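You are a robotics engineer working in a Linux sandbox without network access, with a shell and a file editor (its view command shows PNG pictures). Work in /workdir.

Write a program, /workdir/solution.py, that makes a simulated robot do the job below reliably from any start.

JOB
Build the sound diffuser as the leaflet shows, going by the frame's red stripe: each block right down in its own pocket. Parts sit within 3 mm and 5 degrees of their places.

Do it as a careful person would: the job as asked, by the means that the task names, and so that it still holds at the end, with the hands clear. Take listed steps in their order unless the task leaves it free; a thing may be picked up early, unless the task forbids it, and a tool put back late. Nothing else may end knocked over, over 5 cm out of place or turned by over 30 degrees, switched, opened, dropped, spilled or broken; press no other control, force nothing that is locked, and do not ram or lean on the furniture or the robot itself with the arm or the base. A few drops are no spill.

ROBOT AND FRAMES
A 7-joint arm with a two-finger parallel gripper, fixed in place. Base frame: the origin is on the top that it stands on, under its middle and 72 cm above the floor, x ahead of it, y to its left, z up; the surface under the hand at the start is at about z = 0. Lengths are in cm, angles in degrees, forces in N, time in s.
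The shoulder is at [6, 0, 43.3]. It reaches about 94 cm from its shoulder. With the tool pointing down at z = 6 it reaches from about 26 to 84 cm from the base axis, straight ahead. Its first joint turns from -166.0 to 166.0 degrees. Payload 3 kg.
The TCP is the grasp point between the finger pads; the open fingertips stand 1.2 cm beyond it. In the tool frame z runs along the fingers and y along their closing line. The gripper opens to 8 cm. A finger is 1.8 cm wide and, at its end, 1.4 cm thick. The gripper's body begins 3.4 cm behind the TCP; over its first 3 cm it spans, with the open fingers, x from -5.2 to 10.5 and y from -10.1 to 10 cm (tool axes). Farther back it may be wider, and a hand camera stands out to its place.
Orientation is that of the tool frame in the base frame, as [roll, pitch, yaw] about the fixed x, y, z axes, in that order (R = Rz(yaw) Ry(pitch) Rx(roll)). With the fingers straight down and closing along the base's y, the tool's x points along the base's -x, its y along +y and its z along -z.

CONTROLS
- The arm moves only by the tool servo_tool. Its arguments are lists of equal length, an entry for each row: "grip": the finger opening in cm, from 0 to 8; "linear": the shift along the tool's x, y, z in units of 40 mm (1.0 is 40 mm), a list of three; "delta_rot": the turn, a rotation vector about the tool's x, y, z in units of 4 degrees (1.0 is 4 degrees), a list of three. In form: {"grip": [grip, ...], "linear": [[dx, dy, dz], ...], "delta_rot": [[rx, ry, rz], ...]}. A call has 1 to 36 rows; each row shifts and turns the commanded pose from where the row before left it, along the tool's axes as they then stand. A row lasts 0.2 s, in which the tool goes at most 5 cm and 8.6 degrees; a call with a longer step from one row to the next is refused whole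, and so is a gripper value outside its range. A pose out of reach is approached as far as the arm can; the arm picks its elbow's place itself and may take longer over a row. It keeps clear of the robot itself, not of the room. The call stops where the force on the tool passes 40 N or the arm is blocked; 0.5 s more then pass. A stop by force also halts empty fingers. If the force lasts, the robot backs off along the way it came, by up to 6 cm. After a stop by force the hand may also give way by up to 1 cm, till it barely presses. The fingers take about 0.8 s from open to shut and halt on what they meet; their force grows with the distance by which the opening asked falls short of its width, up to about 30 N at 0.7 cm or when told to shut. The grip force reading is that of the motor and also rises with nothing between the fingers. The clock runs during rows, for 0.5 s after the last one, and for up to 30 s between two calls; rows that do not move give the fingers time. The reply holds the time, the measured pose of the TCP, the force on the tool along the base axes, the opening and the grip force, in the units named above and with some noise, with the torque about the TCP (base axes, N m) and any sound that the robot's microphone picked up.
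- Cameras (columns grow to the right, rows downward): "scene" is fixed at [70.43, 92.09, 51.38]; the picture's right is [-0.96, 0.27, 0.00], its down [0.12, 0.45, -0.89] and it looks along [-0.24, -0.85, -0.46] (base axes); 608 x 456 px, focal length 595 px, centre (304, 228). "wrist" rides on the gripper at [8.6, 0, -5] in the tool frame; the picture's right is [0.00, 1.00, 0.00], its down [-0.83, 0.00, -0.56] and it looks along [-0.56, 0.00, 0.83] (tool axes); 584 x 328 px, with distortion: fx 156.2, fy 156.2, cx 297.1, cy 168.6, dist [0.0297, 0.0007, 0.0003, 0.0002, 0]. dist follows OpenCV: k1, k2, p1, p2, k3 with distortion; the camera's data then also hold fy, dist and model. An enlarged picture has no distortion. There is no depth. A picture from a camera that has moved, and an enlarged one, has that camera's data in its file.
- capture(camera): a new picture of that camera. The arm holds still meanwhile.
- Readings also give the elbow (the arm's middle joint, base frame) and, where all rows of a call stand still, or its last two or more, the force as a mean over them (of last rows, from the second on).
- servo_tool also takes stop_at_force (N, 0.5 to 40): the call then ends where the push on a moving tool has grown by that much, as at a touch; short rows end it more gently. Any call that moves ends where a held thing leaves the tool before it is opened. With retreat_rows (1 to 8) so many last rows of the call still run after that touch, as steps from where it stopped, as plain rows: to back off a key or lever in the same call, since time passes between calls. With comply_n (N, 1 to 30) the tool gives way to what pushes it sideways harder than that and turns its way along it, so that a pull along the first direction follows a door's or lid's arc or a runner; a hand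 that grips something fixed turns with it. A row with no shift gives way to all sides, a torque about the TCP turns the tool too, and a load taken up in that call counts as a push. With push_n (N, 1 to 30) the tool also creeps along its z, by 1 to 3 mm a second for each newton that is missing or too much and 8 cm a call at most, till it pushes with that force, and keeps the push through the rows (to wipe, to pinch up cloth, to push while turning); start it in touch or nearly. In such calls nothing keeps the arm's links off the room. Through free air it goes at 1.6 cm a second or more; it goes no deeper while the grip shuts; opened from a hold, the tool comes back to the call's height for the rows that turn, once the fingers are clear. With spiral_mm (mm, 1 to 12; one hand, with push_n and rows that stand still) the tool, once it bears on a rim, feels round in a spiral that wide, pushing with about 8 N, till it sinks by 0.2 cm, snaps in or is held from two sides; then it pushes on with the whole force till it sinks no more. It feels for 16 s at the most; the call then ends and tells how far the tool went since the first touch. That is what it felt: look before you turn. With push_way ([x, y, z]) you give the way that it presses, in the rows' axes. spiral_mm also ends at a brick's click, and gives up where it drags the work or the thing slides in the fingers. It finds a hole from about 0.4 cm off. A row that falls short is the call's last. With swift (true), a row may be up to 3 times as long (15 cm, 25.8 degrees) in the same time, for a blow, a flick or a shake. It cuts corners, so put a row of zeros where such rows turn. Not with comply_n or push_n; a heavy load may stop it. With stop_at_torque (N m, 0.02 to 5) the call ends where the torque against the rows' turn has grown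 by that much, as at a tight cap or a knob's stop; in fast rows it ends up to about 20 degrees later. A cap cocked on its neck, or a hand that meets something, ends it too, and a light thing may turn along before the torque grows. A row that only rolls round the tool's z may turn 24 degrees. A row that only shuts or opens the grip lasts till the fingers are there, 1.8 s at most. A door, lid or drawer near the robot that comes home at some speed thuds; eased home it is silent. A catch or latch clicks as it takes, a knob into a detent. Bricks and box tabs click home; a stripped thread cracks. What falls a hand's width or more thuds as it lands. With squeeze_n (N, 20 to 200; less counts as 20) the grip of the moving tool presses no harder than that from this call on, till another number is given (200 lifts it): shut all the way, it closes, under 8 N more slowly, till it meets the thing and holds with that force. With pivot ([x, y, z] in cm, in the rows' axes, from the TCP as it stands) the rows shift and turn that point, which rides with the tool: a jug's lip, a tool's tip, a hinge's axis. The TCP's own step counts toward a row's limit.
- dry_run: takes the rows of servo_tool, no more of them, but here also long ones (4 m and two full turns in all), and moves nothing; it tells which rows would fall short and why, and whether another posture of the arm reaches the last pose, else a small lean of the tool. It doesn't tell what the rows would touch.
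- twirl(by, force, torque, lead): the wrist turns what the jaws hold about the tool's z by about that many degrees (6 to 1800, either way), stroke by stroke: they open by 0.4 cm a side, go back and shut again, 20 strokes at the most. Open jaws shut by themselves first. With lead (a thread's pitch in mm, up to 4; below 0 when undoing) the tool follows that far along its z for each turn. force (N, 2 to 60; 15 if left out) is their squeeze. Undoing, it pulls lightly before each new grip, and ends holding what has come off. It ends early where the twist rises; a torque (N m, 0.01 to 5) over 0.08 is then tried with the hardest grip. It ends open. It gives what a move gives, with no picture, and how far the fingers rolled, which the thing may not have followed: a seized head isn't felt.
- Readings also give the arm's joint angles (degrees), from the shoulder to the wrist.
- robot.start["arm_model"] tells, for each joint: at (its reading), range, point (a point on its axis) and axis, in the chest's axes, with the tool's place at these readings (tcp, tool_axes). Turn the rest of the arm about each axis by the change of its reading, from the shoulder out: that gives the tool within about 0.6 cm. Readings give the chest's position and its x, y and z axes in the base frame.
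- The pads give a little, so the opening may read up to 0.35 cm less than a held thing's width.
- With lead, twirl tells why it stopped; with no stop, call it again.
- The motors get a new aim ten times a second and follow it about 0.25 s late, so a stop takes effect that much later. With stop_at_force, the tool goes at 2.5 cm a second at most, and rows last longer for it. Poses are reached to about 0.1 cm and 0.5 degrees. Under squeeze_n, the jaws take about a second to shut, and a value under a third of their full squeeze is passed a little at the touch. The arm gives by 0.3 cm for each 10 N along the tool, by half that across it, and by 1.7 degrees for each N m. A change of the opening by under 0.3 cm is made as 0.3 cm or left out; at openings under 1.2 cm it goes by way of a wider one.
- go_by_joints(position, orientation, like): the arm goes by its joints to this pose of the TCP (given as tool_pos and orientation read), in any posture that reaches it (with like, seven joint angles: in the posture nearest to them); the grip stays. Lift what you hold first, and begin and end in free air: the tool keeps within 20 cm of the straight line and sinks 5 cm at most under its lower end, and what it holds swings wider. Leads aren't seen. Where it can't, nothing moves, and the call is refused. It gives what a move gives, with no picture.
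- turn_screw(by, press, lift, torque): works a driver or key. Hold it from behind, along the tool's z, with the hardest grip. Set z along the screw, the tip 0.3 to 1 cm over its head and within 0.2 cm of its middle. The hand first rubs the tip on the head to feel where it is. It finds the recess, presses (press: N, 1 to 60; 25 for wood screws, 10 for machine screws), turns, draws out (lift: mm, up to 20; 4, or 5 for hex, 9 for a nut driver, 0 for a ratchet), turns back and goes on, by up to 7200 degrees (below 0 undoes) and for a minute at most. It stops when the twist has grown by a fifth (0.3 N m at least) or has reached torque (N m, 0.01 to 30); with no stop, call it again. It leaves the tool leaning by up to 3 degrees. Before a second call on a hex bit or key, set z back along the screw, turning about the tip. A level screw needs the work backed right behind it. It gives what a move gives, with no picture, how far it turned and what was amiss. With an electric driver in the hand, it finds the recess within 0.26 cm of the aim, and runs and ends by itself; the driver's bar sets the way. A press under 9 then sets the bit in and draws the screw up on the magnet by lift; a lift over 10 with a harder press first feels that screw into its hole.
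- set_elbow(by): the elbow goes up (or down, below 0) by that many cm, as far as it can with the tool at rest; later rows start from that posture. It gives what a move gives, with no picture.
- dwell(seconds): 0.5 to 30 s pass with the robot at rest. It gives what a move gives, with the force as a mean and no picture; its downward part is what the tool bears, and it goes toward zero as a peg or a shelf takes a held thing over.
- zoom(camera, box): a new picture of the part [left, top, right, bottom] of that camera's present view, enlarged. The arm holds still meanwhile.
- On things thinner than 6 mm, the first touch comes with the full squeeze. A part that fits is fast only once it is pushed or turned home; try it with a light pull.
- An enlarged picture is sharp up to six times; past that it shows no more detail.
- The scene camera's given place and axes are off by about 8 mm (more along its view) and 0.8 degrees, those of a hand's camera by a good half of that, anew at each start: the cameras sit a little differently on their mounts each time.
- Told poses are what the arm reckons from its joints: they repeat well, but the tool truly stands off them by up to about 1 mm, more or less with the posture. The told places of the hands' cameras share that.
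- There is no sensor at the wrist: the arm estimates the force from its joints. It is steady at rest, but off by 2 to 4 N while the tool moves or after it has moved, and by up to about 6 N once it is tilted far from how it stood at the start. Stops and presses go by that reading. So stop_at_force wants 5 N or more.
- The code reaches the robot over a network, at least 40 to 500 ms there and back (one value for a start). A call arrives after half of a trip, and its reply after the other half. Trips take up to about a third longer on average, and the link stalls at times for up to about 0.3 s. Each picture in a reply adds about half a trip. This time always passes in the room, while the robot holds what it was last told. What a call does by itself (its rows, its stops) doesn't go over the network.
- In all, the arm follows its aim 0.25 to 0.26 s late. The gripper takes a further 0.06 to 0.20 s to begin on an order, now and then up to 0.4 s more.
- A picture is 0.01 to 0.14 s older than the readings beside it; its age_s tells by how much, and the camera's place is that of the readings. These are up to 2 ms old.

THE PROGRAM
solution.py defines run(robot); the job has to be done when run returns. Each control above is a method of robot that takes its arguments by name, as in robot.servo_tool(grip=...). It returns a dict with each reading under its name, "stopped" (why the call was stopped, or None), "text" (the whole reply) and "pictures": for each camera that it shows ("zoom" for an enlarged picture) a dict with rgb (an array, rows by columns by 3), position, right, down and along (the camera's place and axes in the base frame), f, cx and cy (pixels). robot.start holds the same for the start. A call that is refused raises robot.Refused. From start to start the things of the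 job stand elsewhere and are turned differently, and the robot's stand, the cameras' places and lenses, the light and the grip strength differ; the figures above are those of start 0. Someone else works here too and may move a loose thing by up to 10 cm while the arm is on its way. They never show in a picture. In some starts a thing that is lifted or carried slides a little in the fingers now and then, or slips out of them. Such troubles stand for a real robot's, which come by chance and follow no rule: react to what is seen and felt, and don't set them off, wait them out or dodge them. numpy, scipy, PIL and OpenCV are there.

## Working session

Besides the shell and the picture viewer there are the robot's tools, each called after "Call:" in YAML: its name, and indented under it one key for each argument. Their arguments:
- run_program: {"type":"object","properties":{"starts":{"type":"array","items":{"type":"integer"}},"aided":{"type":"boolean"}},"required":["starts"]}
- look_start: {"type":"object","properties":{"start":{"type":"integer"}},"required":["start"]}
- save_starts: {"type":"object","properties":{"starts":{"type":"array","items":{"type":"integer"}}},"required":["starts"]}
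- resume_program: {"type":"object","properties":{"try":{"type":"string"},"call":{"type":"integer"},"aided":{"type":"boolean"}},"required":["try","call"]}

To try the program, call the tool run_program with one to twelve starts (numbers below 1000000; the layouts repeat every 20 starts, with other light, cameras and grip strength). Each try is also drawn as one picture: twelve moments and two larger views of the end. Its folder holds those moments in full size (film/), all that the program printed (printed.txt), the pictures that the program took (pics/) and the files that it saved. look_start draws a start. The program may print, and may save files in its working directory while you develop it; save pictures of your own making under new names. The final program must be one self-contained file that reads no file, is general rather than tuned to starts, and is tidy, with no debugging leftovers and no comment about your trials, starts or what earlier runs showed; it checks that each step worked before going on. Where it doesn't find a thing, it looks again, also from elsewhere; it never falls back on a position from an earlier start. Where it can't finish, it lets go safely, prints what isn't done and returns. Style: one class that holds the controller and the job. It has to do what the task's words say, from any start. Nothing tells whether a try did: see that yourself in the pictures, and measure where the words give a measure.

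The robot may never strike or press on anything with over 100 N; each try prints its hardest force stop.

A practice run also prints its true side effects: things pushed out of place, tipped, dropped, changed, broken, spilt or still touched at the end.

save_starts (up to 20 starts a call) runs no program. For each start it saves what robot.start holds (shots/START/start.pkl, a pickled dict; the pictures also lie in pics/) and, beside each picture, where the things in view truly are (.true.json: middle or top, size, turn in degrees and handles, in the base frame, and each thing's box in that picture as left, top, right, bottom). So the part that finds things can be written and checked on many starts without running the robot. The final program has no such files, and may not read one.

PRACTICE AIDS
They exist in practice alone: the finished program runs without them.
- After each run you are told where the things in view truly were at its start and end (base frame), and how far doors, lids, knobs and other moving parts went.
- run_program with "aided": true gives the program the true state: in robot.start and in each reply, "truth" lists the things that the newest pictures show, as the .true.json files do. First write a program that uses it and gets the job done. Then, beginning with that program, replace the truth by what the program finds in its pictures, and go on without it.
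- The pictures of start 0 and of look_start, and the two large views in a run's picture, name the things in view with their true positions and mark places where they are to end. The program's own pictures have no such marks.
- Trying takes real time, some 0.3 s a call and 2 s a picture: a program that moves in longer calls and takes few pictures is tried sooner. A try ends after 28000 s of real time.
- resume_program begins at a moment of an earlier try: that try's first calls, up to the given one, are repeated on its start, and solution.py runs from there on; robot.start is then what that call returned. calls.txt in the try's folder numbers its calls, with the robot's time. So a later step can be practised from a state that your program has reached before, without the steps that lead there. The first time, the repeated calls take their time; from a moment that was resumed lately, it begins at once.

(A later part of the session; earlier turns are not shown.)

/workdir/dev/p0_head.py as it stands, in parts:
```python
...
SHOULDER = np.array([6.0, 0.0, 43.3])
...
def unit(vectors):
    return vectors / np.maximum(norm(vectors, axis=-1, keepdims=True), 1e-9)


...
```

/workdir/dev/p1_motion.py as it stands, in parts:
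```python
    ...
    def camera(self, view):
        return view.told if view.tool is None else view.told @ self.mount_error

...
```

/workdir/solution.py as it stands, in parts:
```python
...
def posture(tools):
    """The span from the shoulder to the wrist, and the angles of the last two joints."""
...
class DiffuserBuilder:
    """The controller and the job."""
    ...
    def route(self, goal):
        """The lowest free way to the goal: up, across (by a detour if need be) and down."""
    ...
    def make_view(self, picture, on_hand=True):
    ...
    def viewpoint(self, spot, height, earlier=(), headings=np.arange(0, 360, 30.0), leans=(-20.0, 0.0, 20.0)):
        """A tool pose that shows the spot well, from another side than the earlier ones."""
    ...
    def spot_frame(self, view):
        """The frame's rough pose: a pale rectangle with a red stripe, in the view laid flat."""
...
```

```bash
cd /workdir; ls -la . dev runs; cat dev/p0_head.py
```

```text
.:
total 60
drwxr-xr-x  7 agent agent  4096 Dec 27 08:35 .
drwxr-xr-x 22 root  root   4096 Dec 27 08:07 ..
drwxr-xr-x  2 agent agent  4096 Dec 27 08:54 dev
drwxr-xr-x  2 agent agent  4096 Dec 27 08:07 pics
drwxr-xr-x  6 agent agent  4096 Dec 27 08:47 runs
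drwxr-xr-x 22 agent agent  4096 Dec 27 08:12 shots
-rw-r--r--  1 agent agent 30591 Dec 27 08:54 solution.py
drwxr-xr-x  3 agent agent  4096 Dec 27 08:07 start0

dev:
total 18528
drwxr-xr-x 2 agent agent    4096 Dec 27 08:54 .
drwxr-xr-x 7 agent agent    4096 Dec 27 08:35 ..
-rw-r--r-- 1 agent agent    3383 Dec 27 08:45 fitframe.py
-rw-r--r-- 1 agent agent     280 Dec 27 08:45 he2.npy
-rw-r--r-- 1 agent agent     850 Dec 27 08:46 ik.py
-rw-r--r-- 1 agent agent 3589288 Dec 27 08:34 m0.png
-rw-r--r-- 1 agent agent 3360170 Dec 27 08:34 m1.png
-rw-r--r-- 1 agent agent 3646776 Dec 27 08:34 m2.png
-rw-r--r-- 1 agent agent 3589578 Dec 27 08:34 m3.png
-rw-r--r-- 1 agent agent    2594 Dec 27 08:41 mini.py
-rw-r--r-- 1 agent agent    9096 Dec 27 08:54 p0_head.py
-rw-r--r-- 1 agent agent   13862 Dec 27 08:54 p1_motion.py
-rw-r--r-- 1 agent agent    5519 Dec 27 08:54 p2_frame.py
-rw-r--r-- 1 agent agent    1127 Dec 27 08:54 rec.py
-rw-r--r-- 1 agent agent     987 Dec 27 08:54 t_collect.py
-rw-r--r-- 1 agent agent     455 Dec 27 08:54 test_spot.py
-rw-r--r-- 1 agent agent    1538 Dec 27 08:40 tools.py
-rw-r--r-- 1 agent agent 1481629 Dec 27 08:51 z.png
-rw-r--r-- 1 agent agent 3212055 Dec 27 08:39 z2.png

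runs:
total 24
drwxr-xr-x 6 agent agent 4096 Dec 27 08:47 .
drwxr-xr-x 7 agent agent 4096 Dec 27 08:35 ..
drwxr-xr-x 4 agent agent 4096 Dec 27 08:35 002_start0
drwxr-xr-x 4 agent agent 4096 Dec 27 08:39 003_start2
drwxr-xr-x 4 agent agent 4096 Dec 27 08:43 004_start2
drwxr-xr-x 4 agent agent 4096 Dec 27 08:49 005_start9
"""Builds the sound diffuser from its leaflet.

Lengths are in cm and angles in degrees. A pose is a 4 x 4 matrix in the base frame, and a box is
a pose with its half sizes. Most helpers take whole stacks of poses.
"""
from itertools import product
from types import SimpleNamespace

import cv2
import numpy as np
from numpy.linalg import inv, norm
from scipy.spatial.transform import Rotation

# The blocks, in the order of the leaflet's steps.
HEIGHTS = {"cream": 2.6, "orange": 4.6, "teal": 6.6, "brown": 8.6}
KINDS = list(HEIGHTS)
SIDE = 3.4

# The frame. Its origin is the middle of the pockets' floor, and the stripe lies on its -y side.
ROWS, COLUMNS, PITCH = 4, 5, 4.0
FRAME_HALF = np.array([11.19, 9.19])
POCKET_HALF, WALL_TOP, FRAME_TOP = 1.755, 0.85, 1.0
STRIPE = ((-4.0, -9.2), (4.0, -8.0))
TRAY_DEPTH, TABLE_DEPTH = 0.9, 1.6
POCKETS = {(row, column): np.array([(column - 2) * PITCH, (1.5 - row) * PITCH, 0.0])
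           for row, column in product(range(ROWS), range(COLUMNS))}

# The arm: its links, and the span from the shoulder to the wrist within which it moves freely.
SHOULDER = np.array([6.0, 0.0, 43.3])
UPPER_ARM, FOREARM, WRIST_BACK, WRIST_ASIDE = 32.66, 39.28, 20.7, 8.8
SPAN_MIN, SPAN_MAX = 22.6, 71.45
STAND = ((-30, -16, 0), (15.3, 23, 10.3))

# The hand in the tool frame, as (low, high) corners. A finger is given from its pad outward.
FINGER = (((-0.92, 0, -0.8), (0.92, 1.4, 1.2)), ((-1.05, 0, -3.4), (1.05, 2.7, -0.8)))
HAND = (((-2.2, -10.2, -5.6), (2.2, 10.2, -3.4)), ((-3.2, -10.4, -12.6), (3.2, 10.4, -5.6)),
        ((7.0, -1.6, -7.6), (10.5, 1.6, -4.0)), ((3.0, -1.0, -10.0), (7.0, 1.0, -6.2)),
        ((-5.2, -1.8, -8.6), (-2.9, 1.8, -4.2)), ((-4.5, -7.5, -16.0), (7.5, 5.0, -10.5)))
WRIST = (((-4.5, -5.5, -28.0), (13.0, 5.5, -16.3)), ((5.0, 5.5, -24.5), (12.6, 12.5, -16.9)))
CAMERA_AT, CAMERA_LEAN = (8.6, 0.0, -5.05), 34.27


class Unfinished(Exception):
    """The job cannot be taken any further."""


def pose(position=(0, 0, 0), rotation=np.eye(3)):
    position, rotation = np.asarray(position, float), np.asarray(rotation, float)
    result = np.zeros(np.broadcast_shapes(position.shape[:-1], rotation.shape[:-2]) + (4, 4))
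    result[..., :3, :3], result[..., :3, 3], result[..., 3, 3] = rotation, position, 1
    return result


def turn(vector):
    """The rotation matrix of a rotation vector."""
    vector = np.asarray(vector, float)
    matrix = Rotation.from_rotvec(vector.reshape(-1, 3), degrees=True).as_matrix()
    return matrix.reshape(vector.shape + (3,))


def turn_about(axis, angle):
    return turn(np.multiply.outer(angle, np.eye(3)[axis]))


def turn_between(a, b):
    """The rotation vector that takes pose a to pose b, in the axes of a."""
    relative = a[..., :3, :3].swapaxes(-1, -2) @ b[..., :3, :3]
    vector = Rotation.from_matrix(relative.reshape(-1, 3, 3)).as_rotvec(degrees=True)
    return vector.reshape(relative.shape[:-1])


def place(frames, points):
    """Points (n x 3) of the given frames, in the frames' parent."""
    return points @ frames[..., :3, :3].swapaxes(-1, -2) + frames[..., None, :3, 3]


def raised(poses, height):
    return pose(np.multiply.outer(height, [0, 0, 1.0])) @ poses


def unit(vectors):
    return vectors / np.maximum(norm(vectors, axis=-1, keepdims=True), 1e-9)


def boxes(corners):
    """Poses and half sizes of boxes that are given by their low and high corners."""
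    corners = np.asarray(corners, float)
    return pose(corners.mean(-2)), (corners[..., 1, :] - corners[..., 0, :]) / 2


def box_corners(half):
    return np.array(list(product((-1, 1), repeat=3))) * half


def box_gaps(poses_a, halves_a, poses_b, halves_b):
    """How far boxes a and b lie apart along their best separating axis (below 0: they overlap)."""
    to_a = poses_a[:, :3, :3].swapaxes(1, 2)
    rotation = to_a @ poses_b[:, :3, :3]
    shift = np.einsum("nij,nj->ni", to_a, poses_b[:, :3, 3] - poses_a[:, :3, 3])
    spread = abs(rotation)
    faces_a = abs(shift) - halves_a - np.einsum("nij,nj->ni", spread, halves_b)
    faces_b = (abs(np.einsum("ni,nij->nj", shift, rotation)) - halves_b
               - np.einsum("ni,nij->nj", halves_a, spread))
    one, two = [1, 2, 0], [2, 0, 1]
    edges = (abs(shift[:, two, None] * rotation[:, one] - shift[:, one, None] * rotation[:, two])
             - halves_a[:, one, None] * spread[:, two] - halves_a[:, two, None] * spread[:, one]
             - halves_b[:, None, one] * spread[:, :, two] - halves_b[:, None, two] * spread[:, :, one])
    length = np.sqrt(np.maximum(1 - rotation ** 2, 1e-9))
    edges = np.where(length > 0.05, edges / length, -np.inf)
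    return np.max([faces_a.max(1), faces_b.max(1), edges.max((1, 2))], axis=0)


def hand_pose(position, heading, lean=0.0):
    """The fingers point down and lean toward the camera's side, which faces the heading."""
    return pose(position, turn_about(2, heading) @ np.diag([1.0, -1, -1]) @ turn_about(1, lean))


def lean_of(poses):
    """The angle between a pose's z axis and the vertical."""
    return np.degrees(np.arccos(np.minimum(abs(poses[..., 2, 2]), 1)))


def posture(tools):
    """The span from the shoulder to the wrist, and the angles of the last two joints."""
    x, y, z = np.einsum("...i,...ij->j...", tools[..., :3, 3] - SHOULDER, tools[..., :3, :3])
    aside, ahead = np.hypot(x, y) - WRIST_ASIDE, z - WRIST_BACK
    span = np.hypot(aside, ahead)
    cosine = (FOREARM ** 2 + span ** 2 - UPPER_ARM ** 2) / (2 * FOREARM * span)
    bend = np.degrees(np.arctan2(aside, ahead) - np.arccos(np.clip(cosine, -1, 1))) - 12.1
    roll = (np.degrees(np.arctan2(y, -x)) + 225) % 360 - 225
    return span, bend, roll


def reachable(tools):
    span, bend, roll = posture(tools)
    return ((span > SPAN_MIN - 0.2) & (span < SPAN_MAX) & (bend > -24) & (bend < 150)
            & (roll > -192) & (roll < 102))


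def kept_off_shoulder(tools):
    """The poses, pushed outward as far as it takes for the elbow not to fold up."""
    tools = tools.copy()
    for _ in range(12):
        lack = np.maximum(SPAN_MIN - posture(tools)[0], 0)
        tools[..., :2, 3] += 1.3 * lack[..., None] * unit(tools[..., :2, 3] - SHOULDER[:2])
    return tools


def line(start, goal, step=3.0):
    """Poses from start to goal. The hand rolls the way round that its last joint allows."""
    headings, swings = [], []
    for tool in (start, goal):
        quaternion = Rotation.from_matrix(np.diag([1.0, -1, -1]) @ tool[:3, :3]).as_quat()
        heading = -2 * np.degrees(np.arctan2(quaternion[2], quaternion[3]))
        bearing = np.degrees(np.arctan2(tool[1, 3], tool[0, 3] - SHOULDER[0]))
        nearest = bearing + 180 - posture(tool)[2]
        headings.append(nearest + (heading - nearest + 180) % 360 - 180)
        swings.append(turn_between(hand_pose((0, 0, 0), heading), tool))
    shift, roll, swing = goal[:3, 3] - start[:3, 3], headings[1] - headings[0], swings[1] - swings[0]
    count = int(max(norm(shift) / step, (abs(roll) + norm(swing)) / 7.5)) + 1
    share = np.arange(1, count + 1) / count
    upright = hand_pose(start[:3, 3] + np.outer(share, shift), headings[0] + share * roll)
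    return upright @ pose(rotation=turn(swings[0] + np.outer(share, swing)))


def sample(image, pixels, outside=0):
    """The image's values at the given (column, row) places."""
    flat = np.clip(pixels.reshape(-1, 2), -1e4, 1e4).astype(np.float32)
    padded = np.concatenate([flat, np.zeros((-len(flat) % 512 + 512, 2), np.float32)])
    values = cv2.remap(image, padded.reshape(-1, 512, 2), None, cv2.INTER_LINEAR,
                       borderMode=cv2.BORDER_CONSTANT, borderValue=[outside] * 4)
    return values.reshape(len(padded), -1)[:len(flat)].reshape(pixels.shape[:-1] + image.shape[2:])


def flat_grid(xs, ys, z=0.0):
    x, y = np.meshgrid(xs, ys)
    return np.stack([x, y, np.full_like(x, z, float)], -1)


def frame_edges():
    """Points on the frame's edges, the way to their darker side, and the wall they belong to."""
    edges = []
    for out, centre in product(np.array([[1, 0, 0], [-1, 0, 0], [0, 1, 0], [0, -1, 0]]), POCKETS.values()):
        for along in (-0.9, 0.0, 0.9):
            foot = centre + POCKET_HALF * out + along * out[[1, 0, 2]]
            edges += [(foot + (0, 0, WALL_TOP), -out, -out), (foot, out, -out)]
    for axis, sign, share in product((0, 1), (-1, 1), np.linspace(-0.9, 0.9, 30)):
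        if abs(share) > 0.42:
            point = np.append(FRAME_HALF * np.roll([sign, share], axis), WALL_TOP + 0.06)
            edges.append((point, sign * np.eye(3)[axis], np.zeros(3)))
    return [np.array(part, float) for part in zip(*edges)]


MOUNT = pose(CAMERA_AT, turn_about(1, -CAMERA_LEAN) @ turn_about(2, 90))
FRAME_EDGES = frame_edges()


class DiffuserBuilder:
    """The controller and the job."""

    def __init__(self, robot):
        self.robot = robot
        self.reading = robot.start
        self.opening = 8.0
        self.mount_error = np.eye(4)
        self.white = np.ones(3)
        self.frame = None
        self.leaflet = None
        self.plan = {}
        self.blocks = []
        self.held = None
```

```bash
cd /workdir; cat dev/p1_motion.py
```

```text
    # ------------------------------------------------------------------ moving

    @property
    def tool(self):
        rotation = Rotation.from_euler("xyz", self.reading["orientation"], degrees=True)
        return pose(self.reading["tool_pos"], rotation.as_matrix())

    def follow(self, poses, **options):
        """Moves the tool through the poses. Tells why it was stopped, if it was."""
        poses = np.concatenate([self.tool[None], poses])
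        shifts = (inv(poses[:-1]) @ poses[1:])[:, :3, 3] / 4
        turns = turn_between(poses[:-1], poses[1:]) / 4
        for first in range(0, len(shifts), 36):
            rows = slice(first, first + 36)
            self.reading = self.robot.servo_tool(
                grip=[self.opening] * len(shifts[rows]), linear=shifts[rows].tolist(),
                delta_rot=turns[rows].tolist(), **options)
            if self.reading["stopped"]:
                return self.reading["stopped"]
        return None

    def set_fingers(self, opening):
        self.opening = float(opening)
        self.follow(self.tool[None])

    def feel_to(self, goal, force=7):
        """Goes gently to the goal. Tells whether a touch ended the move."""
        return bool(self.follow(line(self.tool, goal, step=0.5), stop_at_force=force))

    def fixtures(self):
        """The boxes of all that stays where it is."""
        parts = [boxes(STAND)]
        if self.frame is not None:
            for grow, top in ((0.0, FRAME_TOP), (1.5, 0.3)):
                x, y = FRAME_HALF + grow
                box, half = boxes(((-x, -y, -3), (x, y, top)))
                parts.append((self.frame @ box, half))
        if self.leaflet is not None:
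            parts.append(self.leaflet)
        return parts

    @staticmethod
    def finger_boxes(opening):
        right = np.array(FINGER) + (0, opening / 2, 0)
        left = right * (1, -1, 1)
        left[..., 1] = left[:, ::-1, 1]
        return boxes(np.concatenate([right, left]))

    def hand_boxes(self, tools, opening):
        """The boxes of the fingers, the hand and the wrist for each of the tool poses."""
        fingers, hand, wrist = self.finger_boxes(opening), boxes(HAND), boxes(WRIST)
        rolled = tools @ pose(rotation=turn_about(2, -posture(tools)[2]))
        poses = [tools[:, None] @ fingers[0], tools[:, None] @ hand[0], rolled[:, None] @ wrist[0]]
        return np.concatenate(poses, 1), np.concatenate([fingers[1], hand[1], wrist[1]])

    @staticmethod
    def gaps(parts, things, limit=4.0):
        """The room between each set of moving boxes and each of the things, up to the limit."""
        poses, halves = parts
        result = np.full(poses.shape[:2] + (len(things),), limit)
        extent = np.einsum("npij,pj->npi", abs(poses[..., :3, :3]), halves)
        for index, (box, half) in enumerate(things):
            apart = abs(poses[..., :3, 3] - box[:3, 3]) - extent - abs(box[:3, :3]) @ half
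            near = np.nonzero(apart.max(-1) < limit)
            count = len(near[0])
            if count:
                exact = box_gaps(poses[near], halves[near[1]], np.broadcast_to(box, (count, 4, 4)),
                                 np.broadcast_to(half, (count, 3)))
                result[near + (index,)] = np.minimum(exact, limit)
        return result.min(1)

    def standing_boxes(self, but=None):
        return [(block.pose, block.half) for block in self.blocks if block not in (but, self.held)]

    def room(self, tools):
        """The room that the hand and what it holds have at each of the tool poses."""
        poses, halves = self.hand_boxes(tools, max(self.opening, self.reading["width"]))
        if self.held:
            poses = np.concatenate([poses, (tools @ self.held.in_hand)[:, None]], 1)
            halves = np.vstack([halves, self.held.half])
        return self.gaps((poses, halves), self.fixtures() + self.standing_boxes()).min(1)

    def route(self, goal):
        """The lowest free way to the goal: up, across (by a detour if need be) and down."""
        start = self.tool
        ends = np.array([start, goal])
        low = ends[:, 2, 3].max()
        least = min(self.room(ends).min(), 0.3) - 0.15
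        for inward, top in product((0, 8, 16), np.arange(low, max(low, 34) + 1, 1.5)):
            up = kept_off_shoulder(line(start, raised(start, top - start[2, 3]), step=2.0))
            down = kept_off_shoulder(line(goal, raised(goal, top - goal[2, 3]), step=2.0))[::-1]
            across = line(up[-1], down[0])
            if inward:
                middle = across[len(across) // 2].copy()
                middle[:3, 3] -= inward * unit(self.leaflet[0][:3, 3] * (1, 1, 0) - self.frame[:3, 3] * (1, 1, 0)) if self.leaflet else 0
                across = np.concatenate([line(up[-1], middle), line(middle, down[0])])
            across = kept_off_shoulder(across)
            if (self.room(across).min() >= 1.8 and self.room(np.concatenate([up, down])).min() >= least
                    and posture(across)[0].max() < SPAN_MAX + 0.2):
                return np.concatenate([up, up[-1:], across, across[-1:], down[1:], [goal] * 3])
        return None

    def travel(self, goal):
        """Goes to the goal through free air. Tells whether it got there."""
        for _ in range(2):
            way = self.route(goal)
            if way is None or self.follow(way):
                return False
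            if norm(self.tool[:3, 3] - goal[:3, 3]) < 0.5 and norm(turn_between(self.tool, goal)) < 1.5:
                return True
        return False

    # ------------------------------------------------------------------ pictures

    def make_view(self, picture, on_hand=True):
        axes = np.column_stack([picture["right"], picture["down"], picture["along"]])
        told = pose(picture["position"], Rotation.from_matrix(axes).as_matrix())
        rgb = np.asarray(picture["rgb"], np.float32)
        return SimpleNamespace(
            rgb=rgb, log=cv2.GaussianBlur(np.log(rgb + 12), (0, 0), 0.7), told=told, f=picture["f"],
            centre=np.array([picture["cx"], picture["cy"]]) - 0.5, size=np.array(rgb.shape[1::-1]),
            tool=told @ inv(MOUNT) if on_hand else None, opening=self.reading["width"], colours=None)

    def camera(self, view):
        return view.told if view.tool is None else view.told @ self.mount_error

    def project(self, view, points):
        camera = self.camera(view)
        local = (points - camera[:3, 3]) @ camera[:3, :3]
        pixels = view.centre + view.f * local[..., :2] / np.maximum(local[..., 2:], 1e-3)
        return np.where(local[..., 2:] > 0.5, pixels, -1e4)

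    def rays(self, view, pixels):
        local = np.column_stack([(pixels - view.centre) / view.f, np.ones(len(pixels))])
        return unit(local @ self.camera(view)[:3, :3].T)

    def look(self, points=None):
        """A picture from the hand's camera, enlarged round the points if there are any."""
        lens = self.robot.start["pictures"]["wrist"]
        size = np.array(lens["rgb"].shape[1::-1])
        low, high = np.zeros(2), size
        if points is not None:
            local = place(inv(self.tool @ MOUNT @ self.mount_error), points)
            slope = local[:, :2] / np.maximum(local[:, 2:], 1.0)
            slope *= 1 + lens["dist"][0] * (slope ** 2).sum(1, keepdims=True)
            pixels = (lens["cx"], lens["cy"]) + lens["f"] * slope
            low = np.clip(pixels.min(0), 0, size - 60)
            high = np.clip(pixels.max(0), low + 60, size)
        reply = self.robot.zoom(camera="wrist", box=[int(edge) for edge in (*low, *high)])
        return self.make_view(reply["pictures"]["zoom"])

    def in_sight(self, view, points, things=(), margin=0.1):
        """Which of the points lie in the picture and behind neither the hand nor the things."""
        pixels = self.project(view, points)
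        seen = ((pixels > 2) & (pixels < view.size - 3)).all(-1)
        things = list(things)
        if view.tool is not None:
            for poses, halves in (self.finger_boxes(view.opening), boxes(HAND[:1])):
                things += zip(view.tool @ poses, halves)
        eye = self.camera(view)[:3, 3]
        for box, half in things:
            origin, way = (eye - box[:3, 3]) @ box[:3, :3], (points - eye) @ box[:3, :3]
            way = np.where(abs(way) < 1e-9, 1e-9, way)
            first, second = (-half - margin - origin) / way, (half + margin - origin) / way
            enter, leave = np.minimum(first, second).max(-1), np.maximum(first, second).min(-1)
            seen &= ~((enter < leave) & (enter < 1) & (leave > 0))
        return seen

    def viewpoint(self, spot, height, earlier=(), headings=np.arange(0, 360, 30.0), leans=(-20.0, 0.0, 20.0)):
        """A tool pose that shows the spot well, from another side than the earlier ones."""
        ring = [(r * np.cos(a), r * np.sin(a), 1) for r in (0.25, 0.5, 0.75) for a in np.arange(12) * np.pi / 6]
        offset, heading, lean = (np.array(part) for part in zip(*product(ring, headings, leans)))
        tools = hand_pose(spot + height * offset, heading, lean) @ pose(-np.array(CAMERA_AT))
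        sight = np.einsum("ni,nij->nj", -offset, (tools @ MOUNT)[:, :3, :3])
        across, down = sight[:, 0] / sight[:, 2], sight[:, 1] / sight[:, 2]
        span, bend, _ = posture(tools)
        good = (reachable(tools) & (span < SPAN_MAX - 1.5) & (bend > 5) & (sight[:, 2] > 0)
                & (abs(across) < 0.65) & (down > -0.5) & (down < 0))
        tools, offset, lean, down = tools[good], offset[good], lean[good], down[good]
        cost = (abs(posture(tools)[2] - posture(self.tool)[2]) / 200 + abs(lean) / 100 + abs(down + 0.25)
                + norm(tools[:, :3, 3] - self.tool[:3, 3], axis=1) / 150
                + 2 * np.maximum(norm(offset[:, :2], axis=1) - 0.5, 0))
        for eye in earlier:
            cost += 5 * np.maximum(0.65 - norm(unit(offset) - unit(eye - spot), axis=1), 0)
        for index in np.argsort(cost)[:60]:
            if self.room(tools[index][None])[0] > 3.5 and self.route(tools[index]) is not None:
                return tools[index]
        return None

    # ------------------------------------------------------------------ fitting models to edges

    def cross_edges(self, view, points, tangents, outward, reach):
        """Lines of pixels across the edges: their middles, normals, steps and pixels."""
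        middle = self.project(view, points)
        along = unit(self.project(view, points + 0.01 * tangents) - middle)
        normal = along[:, ::-1] * (1, -1)
        normal *= np.where(((self.project(view, points + 0.01 * outward) - middle) * normal).sum(1) < 0, -1, 1)[:, None]
        distance = np.median(norm(points - self.camera(view)[:3, 3], axis=1))
        steps = np.arange(-1, 1.001, 1 / np.ceil(2 * max(reach * view.f / distance, 2.0) + 3))
        steps *= (len(steps) - 1) / 4
        pixels = (middle[:, None, None] + normal[:, None, None] * steps[:, None, None]
                  + along[:, None, None] * np.array([[-1.5], [0], [1.5]]))
        return middle, normal, steps, pixels

    @staticmethod
    def strongest(strength, steps):
        """The place and height of each row's highest peak; no height where it lies at an end."""
        rows, index = np.arange(len(strength)), strength[:, 1:-1].argmax(1) + 1
        before, peak, after = (strength[rows, index + shift] for shift in (-1, 0, 1))
        offset = steps[index] + 0.25 * (before - after) / np.minimum(before - 2 * peak + after, -1e-9)
        return offset, np.where((peak >= before) & (peak >= after), peak, 0)

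    def align(self, guess, measure, views, leeway, reaches, calibrate=False):
        """Fits a pose to the edges that measure(view, pose, reach) finds.

        The leeway is how far the guess may be off along and about its own axes. With calibrate,
        the seat of the hand's camera is fitted too. Gives the pose, the share of the edges that
        it explains, and how uncertain it still is.
        """
        scale = np.array([1, 1, 1, *[np.radians(1)] * 3] * 2)
        prior = 1 / (np.array([*leeway, *([0.5] * 6 if calibrate else [1e-5] * 6)]) * scale) ** 2
        fitted, total, agreement, normal_matrix = guess, np.zeros(12), 0.0, np.diag(prior)
        for reach in reaches:
            found = [measure(view, fitted, reach) for view in views]
            for _ in range(3):
                rows, misses, weights = [], [], []
                for view, (points, pixels, normals, weight) in zip(views, found):
                    to_camera = inv(self.camera(view)) @ fitted
                    local = place(to_camera, points)
                    slope = local[:, :2] / local[:, 2:]
                    pull = np.column_stack([normals, -(normals * slope).sum(1)])
                    own = pull @ to_camera[:3, :3]
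                    rows.append(np.hstack([own, np.cross(points, own), -pull, -np.cross(local, pull)]))
                    misses.append(((slope - (pixels - view.centre) / view.f) * normals).sum(1) * local[:, 2])
                    weights.append(weight)
                rows, misses, weights = np.vstack(rows), np.concatenate(misses), np.concatenate(weights)
                agreement = ((weights > 0) & (abs(misses) < 0.1)).sum() / max(len(misses), 8)
                weights = weights / (1 + (3 * misses / reach) ** 2) ** 2 / (0.05 + reach / 4) ** 2
                normal_matrix = (rows.T * weights) @ rows + np.diag(prior)
                step = -np.linalg.solve(normal_matrix, (rows.T * weights) @ misses + prior * total)
                total += step
                fitted = fitted @ pose(step[:3], turn(np.degrees(step[3:6])))
                if calibrate:
                    self.mount_error = self.mount_error @ pose(step[6:9], turn(np.degrees(step[9:])))
        return fitted, agreement, (np.sqrt(np.diag(inv(normal_matrix))) / scale)[:6]
```

```bash
cd /workdir; cat dev/p2_frame.py dev/t_collect.py dev/rec.py dev/test_spot.py dev/tools.py
```

```text
    # ------------------------------------------------------------------ the frame

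    def measure_frame(self, view, frame, reach):
        """Finds the frame's outline and the top and foot of those walls that face the camera."""
        points, darker, facing = FRAME_EDGES
        eye = place(inv(frame), self.camera(view)[None, :3, 3])[0] - points
        wall_width = WALL_TOP * view.f * (eye * facing).sum(1) / (eye ** 2).sum(1)
        keep = ~facing.any(1) | (wall_width > 2.5)
        keep &= (points[:, 2] > 0) | (-(eye * darker).sum(1) < 2.8 * eye[:, 2])
        things = self.standing_boxes()
        if self.held:
            things.append((view.tool @ self.held.in_hand, self.held.half))
        keep &= self.in_sight(view, place(frame, points), things, margin=0.12)
        if not keep.any():
            return np.zeros((0, 3)), np.zeros((0, 2)), np.zeros((0, 2)), np.zeros(0)
        points, darker = points[keep], darker[keep] @ frame[:3, :3].T
        middle, normal, steps, pixels = self.cross_edges(
            view, place(frame, points), np.cross(darker, frame[:3, 2]), darker, reach)
        profile = np.exp(sample(view.log, pixels, np.nan).mean((2, 3)))
        fall = np.nan_to_num((profile[:, :-2] - profile[:, 2:]) / profile.mean(1, keepdims=True))
        offset, strength = self.strongest(fall, steps[1:-1])
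        return points, middle + normal * offset[:, None], normal, (strength > 0.04) * 1.0

    def spot_frame(self, view):
        """The frame's rough pose: a pale rectangle with a red stripe, in the view laid flat."""
        cell, level = 0.5, 2.5
        ground = flat_grid(np.arange(0, 105, cell), np.arange(-85, 85, cell), level)
        rgb = cv2.GaussianBlur(sample(view.rgb, self.project(view, ground)), (0, 0), 1.0)
        red, green, blue = np.moveaxis(rgb, -1, 0)
        paleness = np.sqrt(rgb.min(-1) / 255)
        redness = np.clip((red - 1.5 * green - 2 * abs(green - blue)) / (red + 20), 0, 0.4)
        best = (-1.0, None)
        patch = flat_grid(*[np.arange(-17, 17.1, cell)] * 2)
        for heading in np.arange(0, 360, 4.0):
            local = (patch @ turn_about(2, heading))[..., :2]
            inside = (abs(local) < FRAME_HALF).all(-1)
            border = (abs(local) < FRAME_HALF + 2.5).all(-1) & ~inside
            stripe = ((local > STRIPE[0]) & (local < STRIPE[1])).all(-1)
            rim = inside & ~(abs(local) < FRAME_HALF - 2.5).all(-1) & ~stripe
            outline = (rim / rim.sum() - border / border.sum()).astype(np.float32)
            score = (cv2.filter2D(paleness, -1, outline)
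                     + cv2.filter2D(redness, -1, (stripe / stripe.sum() - inside / inside.sum()).astype(np.float32)))
            at = np.unravel_index(score.argmax(), score.shape)
            if score[at] > best[0]:
                best = (score[at], pose(ground[at] - (0, 0, FRAME_TOP), turn_about(2, heading)))
        return best[1]

    def frame_outline(self, margin):
        return place(self.frame, box_corners((*(FRAME_HALF + margin), 1.0)))

    def find_frame(self):
        """Finds the frame with the hand's camera, first where the fixed camera suggests it."""
        scene = self.make_view(self.robot.start["pictures"]["scene"], on_hand=False)
        spots = [self.spot_frame(scene)[:3, 3]]
        spots += [(50 * np.cos(a), 50 * np.sin(a), 0) for a in np.radians([0, 35, -35, 70, -70])]
        for spot in spots:
            above = self.viewpoint(np.array(spot), 36, leans=(0.0,))
            if above is None or not self.travel(above):
                continue
            self.frame = self.spot_frame(self.look())
            view = self.look(self.frame_outline(3))
            self.frame, agreement, _ = self.align(self.frame, self.measure_frame, [view],
                                                  (1, 1, 2, 1e-3, 1e-3, 4), (1.2, 1.0, 0.7, 0.4, 0.3))
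            print("frame", self.frame[:3, 3].round(2), round(agreement, 2))
            if agreement > 0.55:
                return view
            self.frame = None
        raise Unfinished("the frame was not found")

    def calibrate(self, views):
        """Looks at the frame from all round, which fixes both it and the seat of the camera."""
        middle = self.frame[:3, 3]
        bearing = np.degrees(np.arctan2(middle[1], middle[0] - SHOULDER[0]))
        for roll, lean, height in ((115, -22, 17), (115, 22, 25), (200, 25, 21), (200, -18, 25), (285, 0, 19)):
            tool = self.viewpoint(middle, height, headings=(bearing + roll,), leans=(float(lean),))
            if tool is not None and self.travel(tool):
                views.append(self.look(self.frame_outline(1.5)))
        self.frame, agreement, _ = self.align(self.frame, self.measure_frame, views, (1, 1, 2, 1e-3, 1e-3, 3),
                                              (1.2, 0.9, 0.6, 0.4, 0.25, 0.15, 0.15), calibrate=True)
        print("calibrated", self.frame[:3, 3].round(3), np.degrees(np.arctan2(self.frame[1, 0], self.frame[0, 0])).round(2), round(agreement, 2), len(views), self.mount_error[:3, 3].round(2), turn_between(np.eye(4), self.mount_error).round(2))
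        if len(views) < 4 or agreement < 0.6:
            raise Unfinished("the frame could not be measured")
        rim = place(self.frame, flat_grid(np.linspace(-10, 10, 30), (8.4, 8.7), FRAME_TOP).reshape(-1, 3))
        colours = np.vstack([sample(view.rgb, self.project(view, rim))[self.in_sight(view, rim)] for view in views])
        self.white = np.median(colours, axis=0)
        print("white", self.white)


def run(robot):
    j = DiffuserBuilder(robot)
    v = j.find_frame()
    F = j.frame
    head = np.degrees(np.arctan2(-F[1, 1], -F[0, 1]))
    for side, lean in ((9, -25), (-9, -25)):
        eye = place(F, np.array([[side, -2, 30.0]]))[0]
        print(j.travel(hand_pose(eye, head, lean) @ pose(-np.array(CAMERA_AT))))
        j.look(); j.look(place(F, box_corners((22, 8, 13)) + (0, 28, 11)))
    j.leaflet = (F @ pose((0, 34, 11), turn_about(0, 55)) @ pose((0, 0, -4)), np.array([22, 17, 5.0]))
    j.calibrate([v])
    for s in ((27, 3, 3), (0, -23, 0), (-27, 3, 3)):
        spot = place(j.frame, np.array([s], float))[0]
        eyes = []
        for _ in range(3 if s[0] else 2):
            t = j.viewpoint(spot, 26, eyes)
            ok = t is not None and j.travel(t)
            print(s, ok, j.reading["tool_pos"], j.reading["orientation"], j.reading["joint angles"])
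            if ok:
                eyes.append(j.camera(j.look(spot + box_corners((14, 14, 3))))[:3, 3])


class _Recorder:
    def __init__(self, robot):
        self._r, self.start, self.Refused, self.log = robot, robot.start, robot.Refused, []

    def __getattr__(self, name):
        def call(**kw):
            try:
                r = getattr(self._r, name)(**kw)
            except self._r.Refused as e:
                self.log.append((name, kw, str(e)))
                raise
            s = dict(r)
            s["pictures"] = {c: dict(p, rgb=cv2.imencode(".png", np.ascontiguousarray(p["rgb"]))[1]) for c, p in r.get("pictures", {}).items()}
            self.log.append((name, kw, s))
            if r.get("stopped") and "changed by as much" not in r["stopped"] or "sound" in r.get("text", ""):
                print("  !!", len(self.log), name, r.get("stopped"), [l for l in r["text"].splitlines() if "sound" in l], r.get("tool_pos"), r.get("joint angles"))
            return r
        return call


_run = run


def run(robot):
    import pickle
    rec = _Recorder(robot)
    try:
        _run(rec)
    finally:
        pickle.dump((robot.start, rec.log), open("log.pkl", "wb"))
        print("calls", len(rec.log))
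import sys,pickle,time; sys.path.insert(0,'..')
from solution import *
for s in range(20):
    st=pickle.load(open(f'../shots/{s}/start.pkl','rb')); j=DiffuserBuilder(SimpleNamespace(start=st)); t=time.time()
    F=j.spot_frame(j.make_view(st['pictures']['scene'],False)); v=j.viewpoint(F[:3,3],36,leans=(0.,))
    print(s,F[:3,3],np.degrees(np.arctan2(F[1,0],F[0,0])).round(),v[:3,3].round(),len(j.route(v)),round(time.time()-t,1))
print(MOUNT.round(3))
import numpy as np, cv2, pickle, json
from PIL import Image
from scipy.spatial.transform import Rotation as Rot
def proj(p,P):
    d=np.asarray(P,float)-p['position']; z=d@p['along']; x=d@p['right']/z; y=d@p['down']/z
    if 'dist' in p:
        k1,k2,p1,p2,k3=p['dist']; r2=x*x+y*y; g=1+k1*r2+k2*r2*r2
        x,y=x*g+2*p1*x*y+p2*(r2+2*x*x), y*g+p1*(r2+2*y*y)+2*p2*x*y
    u=np.stack([p['cx']+p['f']*x-.5,p['cy']+p.get('fy',p['f'])*y-.5],-1); u[z<=0]=-1e4
    return u
def ortho(p,O,a,b,ra,rb,s):
    A,B=np.meshgrid(np.arange(*ra,1/s),np.arange(*rb,1/s))
    P=np.array(O)+A[...,None]*np.array(a)+B[...,None]*np.array(b)
    u=proj(p,P).astype(np.float32)
    return cv2.remap(p['rgb'],u[...,0],u[...,1],cv2.INTER_LINEAR)
def grid(im,ra,rb,s,step):
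    im=im.copy()
    for a in range(int(np.ceil(ra[0]/step))*step,int(ra[1]),step):
        x=int(round((a-ra[0])*s)); im[::4,x]=(0,255,0); cv2.putText(im,str(a),(x+2,10),0,.35,(255,255,0))
    for b in range(int(np.ceil(rb[0]/step))*step,int(rb[1]),step):
        y=int(round((b-rb[0])*s)); im[y,::4]=(0,255,0); cv2.putText(im,str(b),(2,y-2),0,.35,(255,255,0))
    return im
def pic(r): return list(r['pictures'].values())[0]
def save(im,n='z'): Image.fromarray(im).save(f'/workdir/dev/{n}.png')
def tile(ims,n):
    H=max(i.shape[0] for i in ims); W=max(i.shape[1] for i in ims)
    ims=[np.pad(i,((0,H-i.shape[0]),(0,W-i.shape[1]),(0,0))) for i in ims]
    while len(ims)%n: ims.append(np.zeros_like(ims[0]))
    return np.vstack([np.hstack(ims[i:i+n]) for i in range(0,len(ims),n)])
```

View /workdir/start0/pics/000_scene.png

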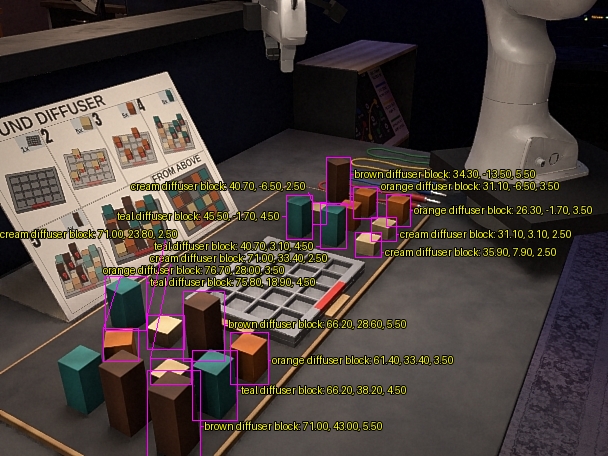

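```bash
cd /workdir/dev; cat > test_spot.py <<'EOF'
import sys,pickle,time; sys.path.insert(0,'..')
from solution import *
for s in range(20):
    st=pickle.load(open(f'../shots/{s}/start.pkl','rb')); j=DiffuserBuilder(SimpleNamespace(start=st)); t=time.time()
    F=j.spot_frame(j.make_view(st['pictures']['scene'],False)); v=j.viewpoint(F[:3,3],36,leans=(0.,))
    print(s,F[:3,3],np.degrees(np.arctan2(F[1,0],F[0,0])).round(),None if v is None else (v[:3,3].round(),len(j.route(v))),round(time.time()-t,1), st['tool_pos'], st['orientation'], np.round(posture(j.tool),1), st['joint angles'])
EOF
python test_spot.py
```

```text
0 [53.  17.5  1.5] -136.0 (array([53.,  2., 32.]), 9) 1.0 [48.49, -2.81, 32.58] [180.0, 0.1, 179.9] [35.2 42.6 -3.7] [-0.8, -11.8, -3.0, 149.1, -0.9, 42.6, -3.0]
1 [52.5 15.   1.5] -136.0 (array([46., 24., 32.]), 10) 1.0 [51.56, 21.71, 30.43] [-180.0, -0.1, 179.9] [42.4 41.7 25.6] [24.3, 3.3, 1.2, 135.1, -0.1, 41.6, 25.6]
2 [55.  17.   1.5] -136.0 (array([48.,  8., 32.]), 7) 0.9 [48.23, 5.41, 31.57] [180.0, 0.0, -180.0] [34.9 41.   7.3] [5.4, -10.5, 2.0, 149.5, 0.6, 40.9, 6.9]
3 [ 73.  -84.5   1.5] 88.0 None 0.8 [22.84, 39.21, 25.46] [-180.0, -0.1, -180.0] [34.  30.4 66.7] [64.3, -1.6, 2.5, 151.2, 0.4, 30.4, 66.4]
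4 [54.  18.5  1.5] -136.0 (array([52., 30., 32.]), 16) 0.9 [28.23, 35.44, 35.27] [-180.0, 0.0, -180.0] [35.4 47.3 57.9] [56.4, -16.0, 1.5, 148.7, 0.6, 47.4, 57.5]
5 [55.  16.5  1.5] -136.0 (array([44., 18., 32.]), 19) 0.9 [20.06, 42.18, 35.47] [180.0, 0.0, 180.0] [37.9 47.7 71.6] [69.9, -11.6, 1.6, 143.9, 0.4, 47.7, 71.3]
6 [57.  18.   1.5] -136.0 (array([57.,  2., 32.]), 11) 0.8 [54.06, -3.2, 26.54] [179.9, -0.1, 179.9] [39.6 34.8 -3.7] [-23.2, 4.9, 19.2, 140.7, -2.7, 34.8, -1.8]
7 [  4.5 -54.5   1.5] 68.0 (array([ 16., -53.,  32.]), 37) 0.8 [37.24, 25.43, 25.49] [-179.9, 0.0, -179.7] [31.6 29.7 38.9] [37.3, -5.2, 2.0, 155.6, 0.2, 29.7, 38.7]
8 [55.  15.   1.5] -136.0 (array([48.,  6., 32.]), 10) 0.8 [46.79, 12.77, 35.96] [-180.0, 0.0, 180.0] [36.5 48.5 17.4] [15.3, -15.1, 2.1, 146.6, 0.7, 48.5, 16.8]
9 [52.  14.5  1.5] -136.0 (array([50., 26., 32.]), 18) 0.8 [20.28, 44.06, 33.32] [180.0, 0.0, -180.0] [39.  44.5 72. ] [68.4, -6.4, 3.7, 141.8, 0.6, 44.6, 71.7]
10 [54.  17.   1.5] -136.0 (array([47., 26., 32.]), 9) 0.8 [51.09, 22.96, 35.81] [-180.0, 0.0, 180.0] [43.8 49.6 27. ] [25.7, -1.9, 1.3, 132.3, 0.1, 49.5, 27.0]
11 [55.5 17.   1.5] -136.0 (array([54., 28., 32.]), 16) 0.8 [26.19, 37.2, 31.99] [-179.9, 0.0, -180.0] [34.9 41.8 61.5] [60.4, -11.4, 1.1, 149.7, 0.3, 41.7, 61.2]
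12 [53.5 17.5  1.5] -136.0 (array([47., 26., 32.]), 8) 0.8 [49.77, 24.92, 31.26] [180.0, 0.0, -179.9] [42.5 42.8 29.6] [29.3, 2.2, 0.4, 135.1, 0.0, 42.8, 29.6]
13 [57.  18.   1.5] -136.0 (array([50.,  9., 32.]), 9) 0.9 [50.69, 9.44, 27.42] [-180.0, 0.0, 180.0] [37.2 34.9 11.9] [11.9, -0.1, 0.0, 145.3, 0.0, 34.8, 11.9]
14 [57.  19.5  1.5] -136.0 (array([50., 28., 32.]), 10) 0.9 [44.87, 33.47, 30.3] [-180.0, 0.0, -180.0] [43.2 41.8 40.7] [40.2, 4.6, 0.6, 133.6, -0.1, 41.8, 40.8]
15 [ 64.  -72.    1.5] 80.0 (array([ 51., -64.,  32.]), 44) 1.1 [22.18, 39.55, 27.16] [-180.0, 0.0, 180.0] [34.2 33.4 67.8] [64.9, -4.1, 2.9, 150.8, 0.4, 33.3, 67.5]
16 [56.  18.5  1.5] -136.0 (array([49., 28., 32.]), 8) 1.3 [50.73, 23.77, 31.27] [180.0, 0.1, -179.9] [42.7 42.8 27.9] [28.0, 2.6, 0.0, 134.6, 0.0, 42.8, 28.0]
17 [ 23.  -61.5   1.5] -112.0 (array([ 34., -60.,  32.]), 41) 1.4 [30.99, 36.82, 28.31] [-179.9, 0.0, 180.0] [36.2 36.  55.9] [53.7, -3.1, 2.1, 147.2, 0.2, 35.9, 55.7]
18 [55.  18.   1.5] -136.0 (array([55.,  2., 32.]), 12) 1.3 [50.87, -3.13, 25.65] [-179.9, -0.1, -179.8] [36.3 31.8 -4.1] [-45.3, 1.8, 41.0, 146.9, -2.5, 31.9, -2.4]
19 [56.5 18.5  1.5] -136.0 (array([55., 30., 32.]), 20) 1.4 [19.51, 37.69, 28.97] [-180.0, 0.0, 179.9] [31.9 36.  70.4] [68.1, -11.1, 2.3, 155.1, 0.8, 36.0, 69.8]
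```

```bash
cd /workdir/dev; python - <<'EOF'
import re
s=open('p2_frame.py').read()
s=s.replace("""        best = (-1.0, None)
""","""        steep = unit(self.camera(view)[:3, 3] - ground)[..., 2] > 0.42
        best = (-1.0, None)
""")
s=s.replace("""            score = (cv2.filter2D(paleness, -1, outline)
                     + cv2.filter2D(redness, -1, (stripe / stripe.sum() - inside / inside.sum()).astype(np.float32)))
""","""            mark = (stripe / stripe.sum() - inside / inside.sum()).astype(np.float32)
            score = steep * (cv2.filter2D(paleness, -1, outline) + cv2.filter2D(redness, -1, mark))
""")
open('p2_frame.py','w').write(s)
s=open('p1_motion.py').read()
s=s.replace("""for block in self.blocks if block not in (but, self.held)]""","""for block in self.blocks
                if block is not but and block is not self.held]""")
s=s.replace("""                middle[:3, 3] -= inward * unit(self.leaflet[0][:3, 3] * (1, 1, 0) - self.frame[:3, 3] * (1, 1, 0)) if self.leaflet else 0
""","""                middle[:2, 3] -= inward * unit(middle[:2, 3] - SHOULDER[:2])
""")
open('p1_motion.py','w').write(s)
EOF
cat > build.sh <<'EOF'
#!/bin/bash
# usage: build.sh part...   (joins the parts into solution.py)
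cd /workdir/dev
python - "$@" <<'PY'
import sys
open('/workdir/solution.py','w').write("\n".join(open(p).read() for p in sys.argv[1:]))
PY
EOF
chmod +x build.sh; ./build.sh p0_head.py p1_motion.py p2_frame.py t_collect.py rec.py; python test_spot.py | cut -c1-70
```

```text
0 [53.  17.5  1.5] -136.0 (array([53.,  2., 32.]), 9) 0.8 [48.49, -2.8
1 [52.5 15.   1.5] -136.0 (array([46., 24., 32.]), 10) 0.8 [51.56, 21.
2 [55.  17.   1.5] -136.0 (array([48.,  8., 32.]), 7) 0.8 [48.23, 5.41
3 [55.  17.   1.5] -140.0 (array([53., 28., 32.]), 20) 0.8 [22.84, 39.
4 [59.5 52.5  1.5] 140.0 (array([53., 44., 32.]), 16) 0.8 [28.23, 35.4
5 [55.  16.5  1.5] -136.0 (array([44., 18., 32.]), 19) 0.8 [20.06, 42.
6 [57.  18.   1.5] -136.0 (array([57.,  2., 32.]), 11) 0.8 [54.06, -3.
7 [53.5 16.   1.5] -140.0 (array([47., 25., 32.]), 13) 0.8 [37.24, 25.
8 [57.  48.   1.5] 156.0 (array([55., 37., 32.]), 16) 1.1 [46.79, 12.7
9 [52.  14.5  1.5] -136.0 (array([50., 26., 32.]), 18) 1.1 [20.28, 44.
10 [42.  29.5  1.5] 44.0 (array([35., 21., 32.]), 13) 1.1 [51.09, 22.9
11 [55.5 17.   1.5] -136.0 (array([54., 28., 32.]), 16) 1.1 [26.19, 37
12 [41.  29.5  1.5] 48.0 (array([34., 21., 32.]), 12) 1.1 [49.77, 24.9
13 [57.  18.   1.5] -136.0 (array([50.,  9., 32.]), 9) 1.0 [50.69, 9.4
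14 [57.  19.5  1.5] -136.0 (array([50., 28., 32.]), 10) 0.8 [44.87, 33
15 [75.5 -4.   1.5] -4.0 (array([64., -2., 32.]), 28) 0.8 [22.18, 39.5
16 [56.  18.5  1.5] -136.0 (array([49., 28., 32.]), 8) 0.8 [50.73, 23.
17 [55.5 17.   1.5] -136.0 (array([54., 28., 32.]), 17) 0.9 [30.99, 36
18 [55.  18.   1.5] -136.0 (array([55.,  2., 32.]), 12) 0.8 [50.87, -3
19 [56.5 18.5  1.5] -136.0 (array([55., 30., 32.]), 20) 0.8 [19.51, 37
```

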